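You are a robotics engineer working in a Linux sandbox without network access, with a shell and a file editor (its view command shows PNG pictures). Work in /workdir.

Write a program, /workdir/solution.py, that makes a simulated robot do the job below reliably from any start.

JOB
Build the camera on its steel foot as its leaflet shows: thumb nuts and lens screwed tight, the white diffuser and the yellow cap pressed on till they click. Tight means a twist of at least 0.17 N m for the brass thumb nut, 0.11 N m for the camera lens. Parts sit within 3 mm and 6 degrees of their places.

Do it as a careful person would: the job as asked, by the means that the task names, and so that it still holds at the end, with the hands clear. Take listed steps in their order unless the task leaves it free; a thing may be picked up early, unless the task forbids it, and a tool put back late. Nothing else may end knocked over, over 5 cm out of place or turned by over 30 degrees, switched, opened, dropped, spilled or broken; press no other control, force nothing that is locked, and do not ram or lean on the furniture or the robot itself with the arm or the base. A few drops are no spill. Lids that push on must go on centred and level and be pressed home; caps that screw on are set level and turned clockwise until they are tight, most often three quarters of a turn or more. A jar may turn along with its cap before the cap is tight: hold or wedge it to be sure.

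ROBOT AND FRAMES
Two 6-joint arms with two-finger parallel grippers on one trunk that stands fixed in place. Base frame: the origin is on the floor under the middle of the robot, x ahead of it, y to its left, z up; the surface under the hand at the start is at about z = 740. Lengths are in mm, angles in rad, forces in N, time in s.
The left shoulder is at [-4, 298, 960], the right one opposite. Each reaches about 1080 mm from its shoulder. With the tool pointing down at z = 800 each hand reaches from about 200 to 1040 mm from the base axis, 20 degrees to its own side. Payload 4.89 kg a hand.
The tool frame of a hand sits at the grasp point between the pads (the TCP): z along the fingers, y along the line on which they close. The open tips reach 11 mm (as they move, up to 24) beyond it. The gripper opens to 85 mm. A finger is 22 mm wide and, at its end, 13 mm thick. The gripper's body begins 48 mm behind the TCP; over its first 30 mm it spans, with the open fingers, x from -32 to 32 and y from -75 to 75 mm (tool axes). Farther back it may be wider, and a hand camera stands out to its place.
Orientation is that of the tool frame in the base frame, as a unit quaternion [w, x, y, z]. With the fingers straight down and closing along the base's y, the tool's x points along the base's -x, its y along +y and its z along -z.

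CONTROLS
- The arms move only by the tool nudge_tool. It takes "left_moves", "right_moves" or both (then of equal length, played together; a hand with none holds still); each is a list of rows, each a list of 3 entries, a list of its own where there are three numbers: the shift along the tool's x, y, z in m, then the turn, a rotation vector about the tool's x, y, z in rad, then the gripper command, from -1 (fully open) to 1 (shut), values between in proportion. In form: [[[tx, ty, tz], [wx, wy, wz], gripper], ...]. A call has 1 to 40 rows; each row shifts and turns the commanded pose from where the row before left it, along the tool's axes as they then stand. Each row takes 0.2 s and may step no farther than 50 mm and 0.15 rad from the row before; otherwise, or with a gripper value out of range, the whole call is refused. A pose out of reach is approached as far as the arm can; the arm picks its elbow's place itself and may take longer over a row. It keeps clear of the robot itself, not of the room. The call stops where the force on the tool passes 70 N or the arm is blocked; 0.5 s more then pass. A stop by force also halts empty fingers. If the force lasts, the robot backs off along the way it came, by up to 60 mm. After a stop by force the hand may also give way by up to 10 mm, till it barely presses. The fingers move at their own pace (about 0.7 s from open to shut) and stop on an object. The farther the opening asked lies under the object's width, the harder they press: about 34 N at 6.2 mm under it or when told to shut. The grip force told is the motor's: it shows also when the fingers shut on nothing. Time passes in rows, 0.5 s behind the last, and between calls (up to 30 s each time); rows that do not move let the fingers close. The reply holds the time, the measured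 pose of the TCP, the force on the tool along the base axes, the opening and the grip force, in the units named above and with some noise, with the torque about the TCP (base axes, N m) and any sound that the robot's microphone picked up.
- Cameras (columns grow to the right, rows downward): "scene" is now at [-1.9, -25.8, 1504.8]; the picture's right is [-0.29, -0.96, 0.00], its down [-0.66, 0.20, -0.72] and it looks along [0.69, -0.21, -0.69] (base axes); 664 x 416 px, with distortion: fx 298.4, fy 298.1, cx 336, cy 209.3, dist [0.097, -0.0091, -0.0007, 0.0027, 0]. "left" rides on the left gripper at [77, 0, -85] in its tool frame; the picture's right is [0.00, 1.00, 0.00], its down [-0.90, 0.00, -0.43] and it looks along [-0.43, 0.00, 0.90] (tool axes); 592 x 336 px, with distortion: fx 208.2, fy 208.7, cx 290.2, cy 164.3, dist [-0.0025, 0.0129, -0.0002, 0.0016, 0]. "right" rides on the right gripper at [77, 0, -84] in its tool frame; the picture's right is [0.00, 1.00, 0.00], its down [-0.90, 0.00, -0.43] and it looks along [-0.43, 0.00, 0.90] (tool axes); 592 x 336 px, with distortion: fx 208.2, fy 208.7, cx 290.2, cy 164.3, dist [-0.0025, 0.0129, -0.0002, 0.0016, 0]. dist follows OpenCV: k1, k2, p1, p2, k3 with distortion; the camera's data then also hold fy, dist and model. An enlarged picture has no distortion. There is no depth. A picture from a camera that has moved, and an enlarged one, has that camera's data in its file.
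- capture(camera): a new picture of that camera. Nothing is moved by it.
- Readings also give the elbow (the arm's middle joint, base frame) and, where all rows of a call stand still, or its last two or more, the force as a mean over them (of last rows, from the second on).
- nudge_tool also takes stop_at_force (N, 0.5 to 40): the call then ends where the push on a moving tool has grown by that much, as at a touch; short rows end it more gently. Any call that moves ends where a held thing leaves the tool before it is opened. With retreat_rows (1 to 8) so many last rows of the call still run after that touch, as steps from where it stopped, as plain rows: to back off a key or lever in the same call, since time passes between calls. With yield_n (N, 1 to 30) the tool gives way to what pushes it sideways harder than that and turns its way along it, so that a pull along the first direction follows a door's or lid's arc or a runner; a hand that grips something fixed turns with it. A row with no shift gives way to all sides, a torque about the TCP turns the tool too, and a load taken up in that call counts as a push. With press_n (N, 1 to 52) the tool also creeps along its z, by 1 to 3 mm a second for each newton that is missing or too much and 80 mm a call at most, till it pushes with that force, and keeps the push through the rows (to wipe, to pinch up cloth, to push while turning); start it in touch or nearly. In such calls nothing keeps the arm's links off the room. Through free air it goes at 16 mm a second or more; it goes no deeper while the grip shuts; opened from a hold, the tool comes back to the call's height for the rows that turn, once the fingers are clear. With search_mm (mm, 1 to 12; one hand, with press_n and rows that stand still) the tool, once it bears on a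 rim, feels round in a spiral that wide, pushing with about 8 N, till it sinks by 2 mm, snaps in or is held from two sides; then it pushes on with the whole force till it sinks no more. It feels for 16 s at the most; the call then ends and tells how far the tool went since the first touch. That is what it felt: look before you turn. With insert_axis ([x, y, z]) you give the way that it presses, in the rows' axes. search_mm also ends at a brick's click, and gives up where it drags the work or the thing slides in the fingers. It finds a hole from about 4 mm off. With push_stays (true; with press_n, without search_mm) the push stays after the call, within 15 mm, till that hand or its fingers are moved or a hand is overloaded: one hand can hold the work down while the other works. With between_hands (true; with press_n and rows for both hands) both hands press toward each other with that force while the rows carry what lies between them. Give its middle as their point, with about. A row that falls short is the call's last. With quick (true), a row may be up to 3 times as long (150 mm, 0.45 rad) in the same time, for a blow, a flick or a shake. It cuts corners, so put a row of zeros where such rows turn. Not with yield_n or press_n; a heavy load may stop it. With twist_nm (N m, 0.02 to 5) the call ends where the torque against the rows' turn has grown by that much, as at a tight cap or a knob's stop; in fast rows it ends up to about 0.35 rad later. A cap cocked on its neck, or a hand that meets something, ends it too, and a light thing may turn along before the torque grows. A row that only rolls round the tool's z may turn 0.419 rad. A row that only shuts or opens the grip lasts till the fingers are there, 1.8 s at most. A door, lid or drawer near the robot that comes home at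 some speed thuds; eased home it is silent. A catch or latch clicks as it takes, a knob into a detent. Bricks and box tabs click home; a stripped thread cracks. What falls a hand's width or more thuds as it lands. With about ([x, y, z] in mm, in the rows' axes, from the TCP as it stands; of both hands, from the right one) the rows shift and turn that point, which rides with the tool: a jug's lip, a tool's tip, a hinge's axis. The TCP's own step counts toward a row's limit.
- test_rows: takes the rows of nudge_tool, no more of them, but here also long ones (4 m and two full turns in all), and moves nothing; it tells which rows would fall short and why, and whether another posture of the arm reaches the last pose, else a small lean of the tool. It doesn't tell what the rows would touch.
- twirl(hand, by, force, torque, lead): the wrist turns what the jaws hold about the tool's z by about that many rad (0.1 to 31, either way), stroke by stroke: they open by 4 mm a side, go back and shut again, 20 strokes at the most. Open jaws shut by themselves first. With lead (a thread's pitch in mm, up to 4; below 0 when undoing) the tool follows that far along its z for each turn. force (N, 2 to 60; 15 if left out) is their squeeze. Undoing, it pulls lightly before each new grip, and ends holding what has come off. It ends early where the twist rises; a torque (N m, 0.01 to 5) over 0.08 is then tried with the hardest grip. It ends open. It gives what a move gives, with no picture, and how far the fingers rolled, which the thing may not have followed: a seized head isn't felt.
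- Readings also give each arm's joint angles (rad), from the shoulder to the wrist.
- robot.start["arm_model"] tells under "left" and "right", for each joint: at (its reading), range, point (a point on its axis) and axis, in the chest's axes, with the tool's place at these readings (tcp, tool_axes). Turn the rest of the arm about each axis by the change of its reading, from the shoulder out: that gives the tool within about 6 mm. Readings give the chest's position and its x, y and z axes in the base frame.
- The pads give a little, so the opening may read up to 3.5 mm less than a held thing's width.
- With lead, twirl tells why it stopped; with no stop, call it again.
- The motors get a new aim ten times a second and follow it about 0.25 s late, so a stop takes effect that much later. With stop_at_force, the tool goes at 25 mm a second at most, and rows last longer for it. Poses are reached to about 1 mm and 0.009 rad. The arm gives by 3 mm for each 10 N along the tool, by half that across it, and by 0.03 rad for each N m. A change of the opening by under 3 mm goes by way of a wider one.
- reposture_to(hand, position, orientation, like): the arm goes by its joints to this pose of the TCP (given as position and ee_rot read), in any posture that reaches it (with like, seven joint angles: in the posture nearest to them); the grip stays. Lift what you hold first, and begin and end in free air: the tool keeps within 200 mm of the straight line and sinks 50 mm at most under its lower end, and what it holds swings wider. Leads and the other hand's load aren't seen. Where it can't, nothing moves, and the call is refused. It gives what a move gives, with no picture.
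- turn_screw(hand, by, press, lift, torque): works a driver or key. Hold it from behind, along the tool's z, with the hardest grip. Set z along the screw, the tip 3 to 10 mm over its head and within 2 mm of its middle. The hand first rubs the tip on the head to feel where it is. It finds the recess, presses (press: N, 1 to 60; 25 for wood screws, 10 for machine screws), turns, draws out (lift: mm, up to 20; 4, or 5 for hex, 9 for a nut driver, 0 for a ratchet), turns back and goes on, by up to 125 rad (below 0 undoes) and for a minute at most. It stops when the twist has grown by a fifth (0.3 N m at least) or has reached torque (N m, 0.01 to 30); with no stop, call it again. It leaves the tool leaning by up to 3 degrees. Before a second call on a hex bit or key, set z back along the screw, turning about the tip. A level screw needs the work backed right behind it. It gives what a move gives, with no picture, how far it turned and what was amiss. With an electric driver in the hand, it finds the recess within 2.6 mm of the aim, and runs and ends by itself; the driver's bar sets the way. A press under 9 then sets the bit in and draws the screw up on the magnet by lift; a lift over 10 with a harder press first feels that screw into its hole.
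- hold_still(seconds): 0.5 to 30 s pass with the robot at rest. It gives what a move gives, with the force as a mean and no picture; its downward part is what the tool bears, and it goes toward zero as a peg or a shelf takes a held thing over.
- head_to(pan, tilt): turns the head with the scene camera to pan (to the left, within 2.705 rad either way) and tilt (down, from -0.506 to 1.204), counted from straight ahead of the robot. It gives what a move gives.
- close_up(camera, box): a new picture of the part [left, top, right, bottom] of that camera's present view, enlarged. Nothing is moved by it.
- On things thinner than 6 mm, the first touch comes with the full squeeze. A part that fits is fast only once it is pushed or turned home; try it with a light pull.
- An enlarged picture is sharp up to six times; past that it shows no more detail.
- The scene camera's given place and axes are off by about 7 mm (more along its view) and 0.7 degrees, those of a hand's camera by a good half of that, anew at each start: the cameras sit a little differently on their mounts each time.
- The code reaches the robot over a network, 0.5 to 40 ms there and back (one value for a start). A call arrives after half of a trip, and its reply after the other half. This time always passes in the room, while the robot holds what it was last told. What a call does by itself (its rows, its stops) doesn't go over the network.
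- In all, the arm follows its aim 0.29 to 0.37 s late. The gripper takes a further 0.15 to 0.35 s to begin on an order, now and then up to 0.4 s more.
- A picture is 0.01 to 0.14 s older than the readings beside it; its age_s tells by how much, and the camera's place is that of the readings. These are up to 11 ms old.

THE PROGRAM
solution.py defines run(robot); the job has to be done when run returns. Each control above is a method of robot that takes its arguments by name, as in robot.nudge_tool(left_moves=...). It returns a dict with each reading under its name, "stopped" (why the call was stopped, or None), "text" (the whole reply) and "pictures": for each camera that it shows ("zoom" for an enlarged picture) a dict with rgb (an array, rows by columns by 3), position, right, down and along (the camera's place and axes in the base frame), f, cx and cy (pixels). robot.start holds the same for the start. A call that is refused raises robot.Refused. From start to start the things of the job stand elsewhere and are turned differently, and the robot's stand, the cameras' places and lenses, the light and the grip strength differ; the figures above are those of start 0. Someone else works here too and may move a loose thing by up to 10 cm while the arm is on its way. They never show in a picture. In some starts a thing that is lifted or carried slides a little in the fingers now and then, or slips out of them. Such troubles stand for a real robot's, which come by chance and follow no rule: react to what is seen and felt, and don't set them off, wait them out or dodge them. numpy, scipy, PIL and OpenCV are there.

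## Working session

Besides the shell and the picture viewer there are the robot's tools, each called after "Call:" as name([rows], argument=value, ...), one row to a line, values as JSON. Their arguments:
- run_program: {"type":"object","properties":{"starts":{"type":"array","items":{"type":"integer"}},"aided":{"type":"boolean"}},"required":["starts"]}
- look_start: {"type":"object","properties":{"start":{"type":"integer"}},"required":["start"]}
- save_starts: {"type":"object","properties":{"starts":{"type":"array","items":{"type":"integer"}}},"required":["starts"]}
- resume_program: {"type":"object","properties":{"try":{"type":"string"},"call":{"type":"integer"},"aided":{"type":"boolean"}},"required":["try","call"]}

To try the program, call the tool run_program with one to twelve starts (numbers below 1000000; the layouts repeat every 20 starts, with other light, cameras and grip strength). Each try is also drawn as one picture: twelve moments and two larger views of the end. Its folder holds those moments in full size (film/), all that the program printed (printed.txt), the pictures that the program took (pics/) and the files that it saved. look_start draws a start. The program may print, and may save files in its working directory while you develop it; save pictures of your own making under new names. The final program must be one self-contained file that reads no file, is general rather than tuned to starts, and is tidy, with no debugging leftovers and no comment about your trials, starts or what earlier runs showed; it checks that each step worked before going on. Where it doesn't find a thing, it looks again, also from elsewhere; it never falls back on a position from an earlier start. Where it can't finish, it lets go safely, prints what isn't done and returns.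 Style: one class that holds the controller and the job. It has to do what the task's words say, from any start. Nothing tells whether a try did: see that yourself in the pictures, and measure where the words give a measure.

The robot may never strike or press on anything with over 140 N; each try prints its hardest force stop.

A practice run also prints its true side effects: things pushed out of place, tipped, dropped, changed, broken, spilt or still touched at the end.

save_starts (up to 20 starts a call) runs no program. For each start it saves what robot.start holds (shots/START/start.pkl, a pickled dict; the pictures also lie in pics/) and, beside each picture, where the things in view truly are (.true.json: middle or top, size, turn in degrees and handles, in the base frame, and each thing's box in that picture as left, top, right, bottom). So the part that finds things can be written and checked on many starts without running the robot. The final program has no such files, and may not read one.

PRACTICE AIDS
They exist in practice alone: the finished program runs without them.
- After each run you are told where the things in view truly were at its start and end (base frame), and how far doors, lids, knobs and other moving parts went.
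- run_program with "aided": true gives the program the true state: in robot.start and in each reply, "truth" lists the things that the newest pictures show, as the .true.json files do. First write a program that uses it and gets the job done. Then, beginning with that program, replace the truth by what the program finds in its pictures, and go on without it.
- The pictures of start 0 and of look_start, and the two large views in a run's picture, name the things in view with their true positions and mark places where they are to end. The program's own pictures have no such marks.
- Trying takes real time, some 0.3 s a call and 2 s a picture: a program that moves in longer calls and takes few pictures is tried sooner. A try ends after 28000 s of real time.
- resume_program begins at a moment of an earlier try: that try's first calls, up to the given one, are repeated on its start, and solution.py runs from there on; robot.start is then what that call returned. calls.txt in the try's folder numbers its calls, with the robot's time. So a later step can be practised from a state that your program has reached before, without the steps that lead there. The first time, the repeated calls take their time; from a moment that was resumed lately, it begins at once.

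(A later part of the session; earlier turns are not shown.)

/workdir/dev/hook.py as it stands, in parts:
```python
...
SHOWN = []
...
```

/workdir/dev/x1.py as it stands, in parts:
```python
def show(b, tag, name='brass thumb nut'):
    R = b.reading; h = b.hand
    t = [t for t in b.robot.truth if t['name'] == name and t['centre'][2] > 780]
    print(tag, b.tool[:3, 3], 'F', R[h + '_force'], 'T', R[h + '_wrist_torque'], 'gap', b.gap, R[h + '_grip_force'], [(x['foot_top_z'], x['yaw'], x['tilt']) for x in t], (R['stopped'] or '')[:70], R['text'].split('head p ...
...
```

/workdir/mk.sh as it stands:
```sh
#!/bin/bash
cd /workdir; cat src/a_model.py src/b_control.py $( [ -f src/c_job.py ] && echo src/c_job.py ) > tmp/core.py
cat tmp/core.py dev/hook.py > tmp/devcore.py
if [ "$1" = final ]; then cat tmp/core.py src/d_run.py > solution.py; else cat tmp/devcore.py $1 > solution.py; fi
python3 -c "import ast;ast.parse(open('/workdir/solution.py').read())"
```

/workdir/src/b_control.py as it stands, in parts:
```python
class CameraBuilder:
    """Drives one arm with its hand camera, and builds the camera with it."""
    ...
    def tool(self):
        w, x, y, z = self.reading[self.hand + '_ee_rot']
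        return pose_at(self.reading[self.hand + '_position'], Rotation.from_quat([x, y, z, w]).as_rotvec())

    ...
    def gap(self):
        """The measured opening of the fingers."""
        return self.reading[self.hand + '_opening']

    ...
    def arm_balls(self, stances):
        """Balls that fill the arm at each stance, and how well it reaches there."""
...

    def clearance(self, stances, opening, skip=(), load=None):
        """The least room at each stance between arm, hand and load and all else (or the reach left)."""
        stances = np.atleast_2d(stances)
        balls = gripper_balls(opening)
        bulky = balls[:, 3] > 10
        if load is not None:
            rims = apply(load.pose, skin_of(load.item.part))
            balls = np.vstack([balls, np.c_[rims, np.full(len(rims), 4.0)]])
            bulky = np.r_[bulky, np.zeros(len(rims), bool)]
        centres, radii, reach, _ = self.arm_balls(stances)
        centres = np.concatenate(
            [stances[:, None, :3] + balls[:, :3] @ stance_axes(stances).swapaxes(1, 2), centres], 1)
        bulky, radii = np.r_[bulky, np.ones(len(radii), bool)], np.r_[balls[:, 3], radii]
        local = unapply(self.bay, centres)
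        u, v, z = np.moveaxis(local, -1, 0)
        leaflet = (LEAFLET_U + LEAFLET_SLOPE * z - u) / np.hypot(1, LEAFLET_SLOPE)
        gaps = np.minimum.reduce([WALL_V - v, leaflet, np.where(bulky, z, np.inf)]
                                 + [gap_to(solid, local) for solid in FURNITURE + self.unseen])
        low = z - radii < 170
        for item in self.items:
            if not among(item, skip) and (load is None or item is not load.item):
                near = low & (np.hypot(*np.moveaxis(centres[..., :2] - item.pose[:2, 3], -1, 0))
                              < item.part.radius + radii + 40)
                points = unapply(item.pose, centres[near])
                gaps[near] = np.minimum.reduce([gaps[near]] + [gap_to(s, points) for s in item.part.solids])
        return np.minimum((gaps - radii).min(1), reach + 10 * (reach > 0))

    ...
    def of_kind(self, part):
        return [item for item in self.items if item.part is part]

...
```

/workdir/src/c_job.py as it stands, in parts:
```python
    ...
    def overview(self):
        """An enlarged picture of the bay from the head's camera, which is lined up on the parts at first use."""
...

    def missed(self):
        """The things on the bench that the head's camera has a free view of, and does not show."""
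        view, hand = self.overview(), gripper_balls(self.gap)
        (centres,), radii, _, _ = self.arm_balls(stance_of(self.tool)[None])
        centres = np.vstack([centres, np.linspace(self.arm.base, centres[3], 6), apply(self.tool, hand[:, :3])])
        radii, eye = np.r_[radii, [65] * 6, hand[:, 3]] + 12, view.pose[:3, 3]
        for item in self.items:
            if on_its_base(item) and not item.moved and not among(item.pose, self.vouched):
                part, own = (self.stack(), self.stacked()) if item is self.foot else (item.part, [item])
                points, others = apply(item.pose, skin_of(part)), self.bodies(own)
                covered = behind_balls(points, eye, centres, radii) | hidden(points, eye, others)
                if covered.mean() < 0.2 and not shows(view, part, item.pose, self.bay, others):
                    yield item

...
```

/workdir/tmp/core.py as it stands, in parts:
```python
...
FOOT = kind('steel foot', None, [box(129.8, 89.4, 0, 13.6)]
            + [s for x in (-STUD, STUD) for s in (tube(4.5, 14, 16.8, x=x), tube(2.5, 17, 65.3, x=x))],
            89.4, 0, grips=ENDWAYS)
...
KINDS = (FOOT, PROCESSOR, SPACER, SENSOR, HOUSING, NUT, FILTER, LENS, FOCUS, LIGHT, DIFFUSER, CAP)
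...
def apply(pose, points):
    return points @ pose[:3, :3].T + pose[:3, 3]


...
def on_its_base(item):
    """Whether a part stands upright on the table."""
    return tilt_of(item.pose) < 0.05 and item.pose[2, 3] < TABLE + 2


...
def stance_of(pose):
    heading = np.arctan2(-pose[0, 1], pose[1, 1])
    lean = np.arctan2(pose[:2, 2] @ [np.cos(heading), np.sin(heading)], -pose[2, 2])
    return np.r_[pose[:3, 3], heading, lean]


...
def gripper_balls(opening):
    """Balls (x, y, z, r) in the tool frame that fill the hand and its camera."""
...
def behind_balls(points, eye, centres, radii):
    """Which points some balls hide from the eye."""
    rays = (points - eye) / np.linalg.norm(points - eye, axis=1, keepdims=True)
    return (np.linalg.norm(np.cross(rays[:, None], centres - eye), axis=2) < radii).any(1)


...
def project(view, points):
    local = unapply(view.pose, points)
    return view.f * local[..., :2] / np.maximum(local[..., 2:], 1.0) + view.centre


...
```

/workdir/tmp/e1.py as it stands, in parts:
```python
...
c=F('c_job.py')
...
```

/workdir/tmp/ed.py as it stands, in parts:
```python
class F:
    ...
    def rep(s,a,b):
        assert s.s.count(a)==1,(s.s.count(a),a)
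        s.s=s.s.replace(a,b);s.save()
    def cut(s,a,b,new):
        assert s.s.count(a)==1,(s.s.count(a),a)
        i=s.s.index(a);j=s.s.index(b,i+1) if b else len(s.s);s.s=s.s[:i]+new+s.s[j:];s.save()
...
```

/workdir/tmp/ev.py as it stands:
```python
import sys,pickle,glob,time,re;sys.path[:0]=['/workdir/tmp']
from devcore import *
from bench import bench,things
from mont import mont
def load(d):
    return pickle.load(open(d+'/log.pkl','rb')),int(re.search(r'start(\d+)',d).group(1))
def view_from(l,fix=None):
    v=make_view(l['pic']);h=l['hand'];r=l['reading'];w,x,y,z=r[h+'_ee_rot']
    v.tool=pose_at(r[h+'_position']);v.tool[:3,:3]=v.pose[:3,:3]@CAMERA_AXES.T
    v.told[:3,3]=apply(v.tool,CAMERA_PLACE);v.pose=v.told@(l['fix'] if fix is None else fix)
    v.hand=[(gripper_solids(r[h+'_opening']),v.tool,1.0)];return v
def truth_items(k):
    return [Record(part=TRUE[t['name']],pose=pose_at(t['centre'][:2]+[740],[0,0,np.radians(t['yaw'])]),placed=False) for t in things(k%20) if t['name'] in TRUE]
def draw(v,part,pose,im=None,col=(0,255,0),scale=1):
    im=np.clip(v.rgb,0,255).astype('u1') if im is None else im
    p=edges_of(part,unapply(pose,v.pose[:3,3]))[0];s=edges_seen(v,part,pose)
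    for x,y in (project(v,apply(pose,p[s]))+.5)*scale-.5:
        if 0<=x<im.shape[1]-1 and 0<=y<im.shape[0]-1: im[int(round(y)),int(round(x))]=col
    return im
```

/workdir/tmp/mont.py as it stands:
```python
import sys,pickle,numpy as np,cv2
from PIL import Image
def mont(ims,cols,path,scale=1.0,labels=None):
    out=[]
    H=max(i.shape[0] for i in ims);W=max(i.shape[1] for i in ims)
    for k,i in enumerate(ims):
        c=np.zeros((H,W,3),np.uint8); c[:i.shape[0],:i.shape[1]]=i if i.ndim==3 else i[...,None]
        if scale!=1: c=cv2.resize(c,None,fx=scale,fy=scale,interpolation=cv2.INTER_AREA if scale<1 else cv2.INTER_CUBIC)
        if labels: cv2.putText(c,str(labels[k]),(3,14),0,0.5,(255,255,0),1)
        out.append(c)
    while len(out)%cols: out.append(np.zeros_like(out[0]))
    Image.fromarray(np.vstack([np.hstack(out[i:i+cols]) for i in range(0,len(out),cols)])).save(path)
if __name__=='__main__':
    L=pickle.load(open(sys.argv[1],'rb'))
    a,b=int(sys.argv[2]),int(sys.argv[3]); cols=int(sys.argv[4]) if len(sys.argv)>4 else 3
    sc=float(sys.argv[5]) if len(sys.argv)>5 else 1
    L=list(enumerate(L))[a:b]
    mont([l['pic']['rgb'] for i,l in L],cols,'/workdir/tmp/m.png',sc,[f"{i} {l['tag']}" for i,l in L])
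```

Call:
run_program(starts=[132,126], aided=true)

```text
start 132: the program ran to its end; ended at 218 s after 104 calls; force stops 0; side effects: none; picture: runs/029_start132/film.png
truly, at the start (base frame, mm): camera foot middle [745.0, -271.0, 773.0], turned -135.0 degrees; processor board middle [985.0, -196.0, 748.0], turned -53.0 degrees; brass spacer middle [691.0, -208.0, 749.0], turned 105.0 degrees; brass spacer middle [735.0, -378.0, 749.0], turned 59.0 degrees; sensor board middle [820.0, -328.0, 747.0], turned -129.0 degrees; camera housing middle [637.0, -412.0, 764.0], turned -126.0 degrees; colour filter middle [959.0, -340.0, 747.0], turned 57.0 degrees; focus ring middle [770.0, -493.0, 746.0], turned 160.0 degrees; light ring middle [902.0, -410.0, 750.0], turned 94.0 degrees; brass thumb nut middle [895.0, -120.0, 747.0], turned -38.0 degrees; brass thumb nut middle [571.0, -336.0, 747.0], turned 168.0 degrees; camera lens middle [851.0, -181.0, 772.0], turned 35.0 degrees; diffuser ring middle [902.0, -243.0, 744.0], turned 42.0 degrees; dust cap middle [495.0, -423.0, 746.0], turned 159.0 degrees; blue plug middle [575.0, -568.0, 746.0], turned -135.0 degrees; blue plug middle [550.0, -592.0, 746.0], turned -135.0 degrees
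truly, at the end (base frame, mm): camera foot middle [745.0, -271.0, 773.0], turned -135.0 degrees; processor board middle [745.0, -271.0, 765.0], turned -135.0 degrees; brass spacer middle [691.0, -208.0, 749.0], turned 105.0 degrees; brass spacer middle [719.0, -297.0, 768.0], turned 63.0 degrees; sensor board middle [820.0, -328.0, 747.0], turned -129.0 degrees; camera housing middle [637.0, -412.0, 764.0], turned -126.0 degrees; colour filter middle [959.0, -340.0, 747.0], turned 57.0 degrees; focus ring middle [770.0, -493.0, 746.0], turned 160.0 degrees; light ring middle [902.0, -410.0, 750.0], turned 94.0 degrees; brass thumb nut middle [895.0, -120.0, 747.0], turned -38.0 degrees; brass thumb nut middle [571.0, -336.0, 747.0], turned 168.0 degrees; camera lens middle [851.0, -181.0, 772.0], turned 35.0 degrees; diffuser ring middle [902.0, -243.0, 744.0], turned 42.0 degrees; dust cap middle [495.0, -423.0, 746.0], turned 159.0 degrees; blue lead middle [493.0, -510.0, 743.0]; camera leaflet middle [1035.0, -557.0, 873.0], turned -135.0 degrees
The camera is built.

start 126: the program ran to its end; ended at 312 s after 140 calls; force stops 0; side effects: none; picture: runs/029_start126/film.png
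truly, at the start (base frame, mm): camera foot middle [574.0, 502.0, 773.0], turned -94.0 degrees; processor board middle [645.0, 687.0, 748.0], turned 178.0 degrees; brass spacer middle [555.0, 268.0, 749.0], turned -102.0 degrees; brass spacer middle [587.0, 335.0, 749.0], turned -125.0 degrees; sensor board middle [810.0, 659.0, 747.0], turned -59.0 degrees; camera housing middle [688.0, 407.0, 764.0], turned -92.0 degrees; colour filter middle [705.0, 228.0, 747.0], turned -174.0 degrees; focus ring middle [548.0, 641.0, 746.0], turned -70.0 degrees; light ring middle [710.0, 590.0, 750.0], turned -57.0 degrees; brass thumb nut middle [584.0, 385.0, 747.0], turned 65.0 degrees; brass thumb nut middle [508.0, 358.0, 747.0], turned -83.0 degrees; camera lens middle [825.0, 573.0, 772.0], turned -178.0 degrees; diffuser ring middle [789.0, 397.0, 744.0], turned 0.0 degrees; dust cap middle [503.0, 260.0, 746.0], turned 39.0 degrees; red lead middle [559.0, 58.0, 743.0]; blue lead middle [560.0, 138.0, 743.0]
truly, at the end (base frame, mm): camera foot middle [574.0, 502.0, 773.0], turned -94.0 degrees; processor board middle [575.0, 502.0, 765.0], turned -94.0 degrees; brass spacer middle [555.0, 268.0, 749.0], turned -102.0 degrees; brass spacer middle [572.0, 464.0, 768.0], turned -125.0 degrees; sensor board middle [810.0, 659.0, 747.0], turned -59.0 degrees; camera housing middle [688.0, 407.0, 764.0], turned -92.0 degrees; colour filter middle [705.0, 228.0, 747.0], turned -174.0 degrees; focus ring middle [548.0, 641.0, 746.0], turned -70.0 degrees; light ring middle [710.0, 590.0, 750.0], turned -57.0 degrees; brass thumb nut middle [550.0, 325.0, 747.0], turned 92.0 degrees; brass thumb nut middle [508.0, 358.0, 747.0], turned -83.0 degrees; camera lens middle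 [825.0, 573.0, 772.0], turned -178.0 degrees; diffuser ring middle [789.0, 397.0, 744.0], turned 0.0 degrees; dust cap middle [503.0, 260.0, 746.0], turned 39.0 degrees; blue plug middle [658.0, 155.0, 746.0], turned -90.0 degrees; blue lead middle [560.0, 138.0, 743.0]
The spacer slipped out of the fingers.
The camera is built.
```

```bash
cd /workdir/tmp && grep -h "shows\|all_in_place\|SLIP\|examine" ../runs/029*/trace.txt | cut -c1-140; cat > ovs.py <<'E'
from ev import *
d=sorted(glob.glob('/workdir/runs/*'+sys.argv[1]+'*'))[-1];O=pickle.load(open(d+'/overs.pkl','rb'));ims=[];lab=[]
for i in map(int,sys.argv[2].split(',')):
    o=O[i];rgb=o['rgb'].astype('f4');v=Record(rgb=rgb,pose=o['pose'],f=o['f'],centre=o['centre'],size=np.array(rgb.shape[1::-1]),hand=[])
    im=np.clip(rgb*min(1.8,120/np.median(rgb)),0,255).astype('u1')
    for ki,pose,placed in o['items']: draw(v,KINDS[ki],pose,im)
    ims.append(im);lab.append('%d c%d'%(i,o['n']))
mont(ims,2,'/workdir/tmp/m.png',float(sys.argv[3]) if len(sys.argv)>3 else 1,lab)
E
python3 ovs.py 029_start126 0,2 0.9
```

```text
   shows thumb nut col 0.00 edge 0.00 False
   shows focus ring col 0.16 edge 0.20 False
   shows camera col 0.00 edge 0.76 True
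c38 examine(thumb nut@<584.1 384.6 740.0>,[584.09 384.64 747.  ]) -> False
c46 examine(thumb nut@<584.1 384.6 740.0>,[549.43 325.6  747.  ]) -> True
c48 all_in_place False checked 14 of 14
   shows camera col 0.00 edge 0.78 True
c52 all_in_place True checked 11 of 14
   shows camera col 0.00 edge 0.64 True
c66 all_in_place True checked 11 of 14
   shows camera col 0.00 edge 0.68 True
c90 all_in_place True checked 6 of 13
c96 SLIP at [576.4, 417.3, 784.6] t236 stopped in row 9 (le
c112 examine(spacer@<575.9 418.4 740.0>,[575.86 418.41 749.03]) -> True
   shows camera col 0.00 edge 0.69 True
c117 all_in_place True checked 6 of 13
   shows diffuser col 0.40 edge 0.95 True
   shows light ring col 0.00 edge 0.06 False
   shows focus ring col 0.00 edge 0.10 False
   shows housing col 0.39 edge 0.29 True
   shows dust cap col 0.00 edge 0.11 False
   shows lens col 0.44 edge 0.82 True
   shows camera col 0.00 edge 0.78 True
c36 all_in_place False checked 14 of 14
   shows diffuser col 0.38 edge 0.95 True
   shows housing col 0.42 edge 0.29 True
   shows lens col 0.41 edge 0.81 True
   shows camera col 0.00 edge 0.75 True
c40 all_in_place True checked 11 of 14
   shows camera col 0.00 edge 0.79 True
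c53 all_in_place True checked 11 of 14
   shows camera col 0.00 edge 0.81 True
c80 all_in_place True checked 10 of 13
```

View /workdir/tmp/m.png

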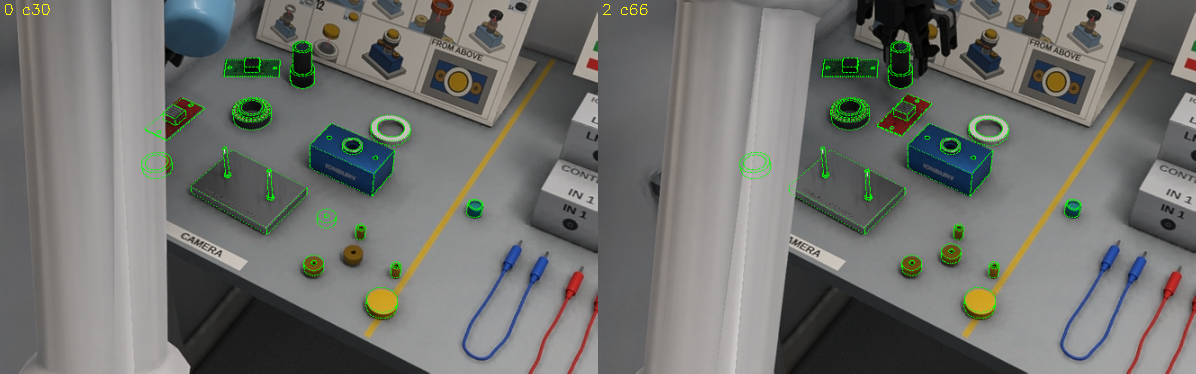

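```bash
cd /workdir/tmp && export OMP_NUM_THREADS=1 OPENBLAS_NUM_THREADS=1; cat > t_arm.py <<'E'
from ev import *
ims=[];lab=[]
for d,idx in (('029_start126',(0,2,3,4)),('029_start132',(0,2))):
    d='/workdir/runs/'+d;O=pickle.load(open(d+'/overs.pkl','rb'));dd,start=pickle.loads(pickle.load(open(d+'/points.pkl','rb'))[0][3])
    b=CameraBuilder.__new__(CameraBuilder); b.__dict__.update(dd)
    m=start['arm_model'][b.hand];print(np.array(m['point']).round().tolist(),m['at'],m['axis'][1],b.arm)
    for i in idx:
        o=O[i];rgb=o['rgb'].astype('f4');v=Record(rgb=rgb,pose=o['pose'],f=o['f'],centre=o['centre'],size=np.array(rgb.shape[1::-1]),hand=[])
        im=np.clip(rgb*min(1.8,120/np.median(rgb)),0,255).astype('u1').copy()
        (c,),r,_,(br,)=b.arm_balls(stance_of(o['tool'])[None]);left=np.array([-np.sin(br),np.cos(br),0])
        for C,R,col in ((c,r,(0,255,0)),(np.linspace(b.arm.base,c[3],8)+float(sys.argv[1])*left,[62]*8,(255,0,0))):
            for p,q in zip(C,R):
                ray=p-v.pose[:3,3];ray/=np.linalg.norm(ray);a=np.cross(ray,[0,0,1.]);a/=np.linalg.norm(a);e=np.cross(ray,a);t=np.linspace(0,6.28,40)[:,None]
                cv2.polylines(im,[np.clip(project(v,p+q*(a*np.cos(t)+e*np.sin(t))),-3000,3000).astype('i4')],True,col,1)
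        ims.append(im[:416,:664]);lab.append('%d'%i)
mont(ims,3,'/workdir/tmp/m.png',.6,lab)
E
python3 t_arm.py -135 | cut -c1-600
```

```text
Traceback (most recent call last):
  File "/workdir/tmp/t_arm.py", line 4, in <module>
    d='/workdir/runs/'+d;O=pickle.load(open(d+'/overs.pkl','rb'));dd,start=pickle.loads(pickle.load(open(d+'/points.pkl','rb'))[0][3])
                                                                                        ~~~~~~~~~~~~~~~~~~~~~~~~~~~~~~~~~~~~~~~^^^
TypeError: 'NoneType' object is not subscriptable
```

View /workdir/tmp/m.png

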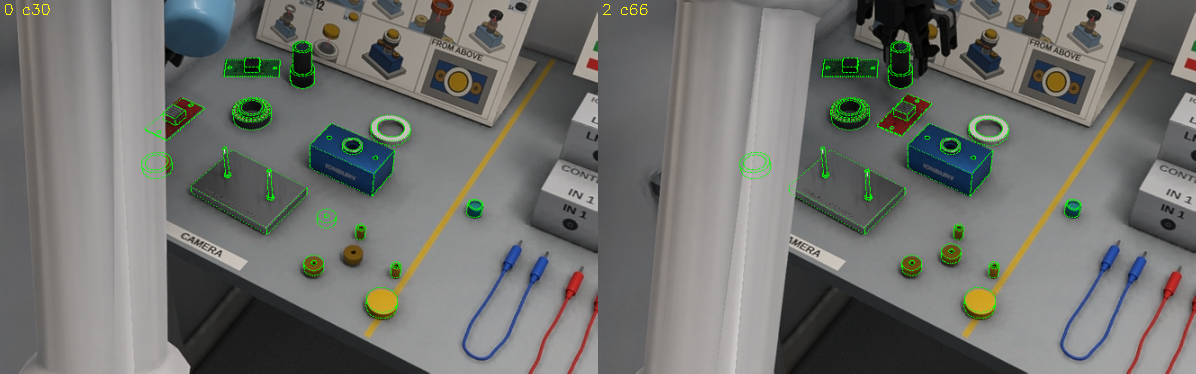

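```bash
cd /workdir/tmp && export OMP_NUM_THREADS=1 OPENBLAS_NUM_THREADS=1; sed -i "s#open(d+'/points.pkl','rb')#open(d.replace('029','025')+'/points.pkl','rb')#" t_arm.py; python3 t_arm.py -135 | cut -c1-600 && cp m.png m2.png
```

```text
[[60.0, 420.0, 0.0], [133.0, 303.0, 0.0], [133.0, 303.0, 0.0], [26.0, 390.0, 423.0], [340.0, 586.0, 295.0], [408.0, 478.0, 295.0], [492.0, 531.0, 195.0]] [-0.55606, -0.10577, 0.0, 2.00713, 1.90136, 1.5708, -0.55589] [-0.5278, 0.8494, 0.0] namespace(base=array([ 59.9, 420.1, 960.3]), offset=np.float64(-133.97542), upper=np.float64(424.98132815994643), fore=np.float64(391.98024582930003), wrist=np.float64(100.06417940501986), tool=np.float64(242.09999999999997))
[[60.0, -420.0, 0.0], [122.0, -297.0, 0.0], [122.0, -297.0, 0.0], [108.0, -437.0, 422.0], [452.0, -610.0, 344.0], [509.0, -496.0, 344.0], [598.0, -542.0, 244.0]] [-0.46775, 0.11973, 0.0, 1.65038, 1.77029, 1.5708, -0.46757] [0.4509, 0.8926, 0.0] namespace(base=array([  60.2, -420. ,  960.1]), offset=np.float64(134.03493), upper=np.float64(425.0624315157999), fore=np.float64(392.0351129150138), wrist=np.float64(100.04249097258626), tool=np.float64(242.0))
```

View /workdir/tmp/m2.png

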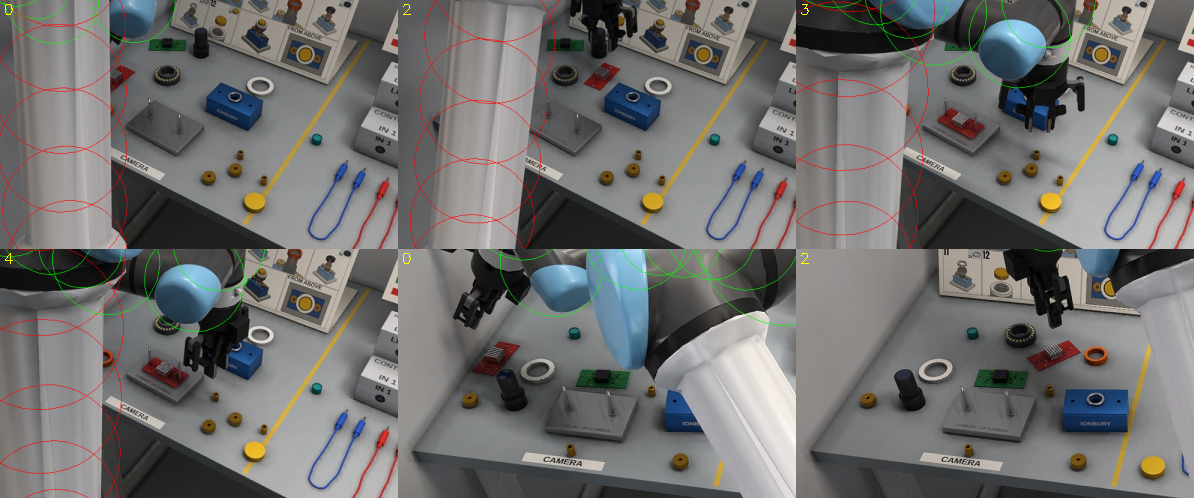

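```bash
cd /workdir/tmp && export OMP_NUM_THREADS=1 OPENBLAS_NUM_THREADS=1; python3 - <<'E'
from ed import *
f=F('c_job.py')
f.cut('''    def missed(self):''','''        for item in self.items:
            if on_its_base(item) and not item.moved''','''    def missed(self):
        """The things on the bench that the head's camera has a free view of, and does not show."""
        view = self.overview()
        eye, arm = view.pose[:3, 3], self.whole_arm()
''')
f.rep("behind_balls(points, eye, centres, radii)","behind_balls(points, eye, *arm)")
f=F('b_control.py')
f.rep('''    def clearance(self, stances''','''    def whole_arm(self):
        """Centres and radii of balls that amply fill the arm as it stands, from the shoulder to the fingertips."""
        (centres,), radii, _, (bearing,) = self.arm_balls(stance_of(self.tool)[None])
        aside, hand = self.arm.offset * np.array([-np.sin(bearing), np.cos(bearing), 0]), gripper_balls(self.gap)
        upper, elbow = np.linspace(self.arm.base, centres[3], 9) + aside, centres[3] + np.outer([0.6, 1.2], aside)
        return (np.vstack([centres, upper, elbow, apply(self.tool, hand[:, :3])]),
                np.r_[radii, [55] * 9, 70, 70, hand[:, 3]] + 12)

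    def clearance(self, stances''')
E
cd ..; ./mk.sh dev/r_all.py; cd tmp; python3 - <<'E'
from ev import *
for d in ('029_start126','029_start132'):
    d='/workdir/runs/'+d;O=pickle.load(open(d+'/overs.pkl','rb'));dd,start=pickle.loads(pickle.load(open(d.replace('029','025')+'/points.pkl','rb'))[0][3])
    b=CameraBuilder.__new__(CameraBuilder); b.__dict__.update(dd); b.vouched=[]
    for o in O:
        rgb=o['rgb'].astype('f4');r,g,bl=np.moveaxis(np.sqrt(rgb+4),-1,0)
        v=Record(rgb=rgb,tones=np.dstack([(r+g+bl)/3,r-g,(r+g)/2-bl]),pose=o['pose'],f=o['f'],centre=o['centre'],size=np.array(rgb.shape[1::-1]),hand=[],tints={})
        b.overview=lambda:v; b.items=[Record(part=KINDS[a],pose=p,placed=c,moved=False) for a,p,c in o['items']]; b.foot=b.of_kind(FOOT)[0]; b.bay=o['bay']
        x,y,z,w=Rotation.from_matrix(o['tool'][:3,:3]).as_quat(); b.reading={b.hand+'_position':o['tool'][:3,3],b.hand+'_ee_rot':[w,x,y,z],b.hand+'_opening':40}
        SHOWN.clear();t=time.time();print(o['n'],[i.part.name for i in b.missed()],len(SHOWN),round(time.time()-t,1))
E
```

```text
30 ['thumb nut'] 12 1.4
52 [] 11 1.1
66 [] 10 0.6
90 [] 7 1.2
117 [] 7 1.0
30 [] 9 1.2
40 [] 9 1.3
53 [] 14 1.4
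80 [] 12 1.5
```

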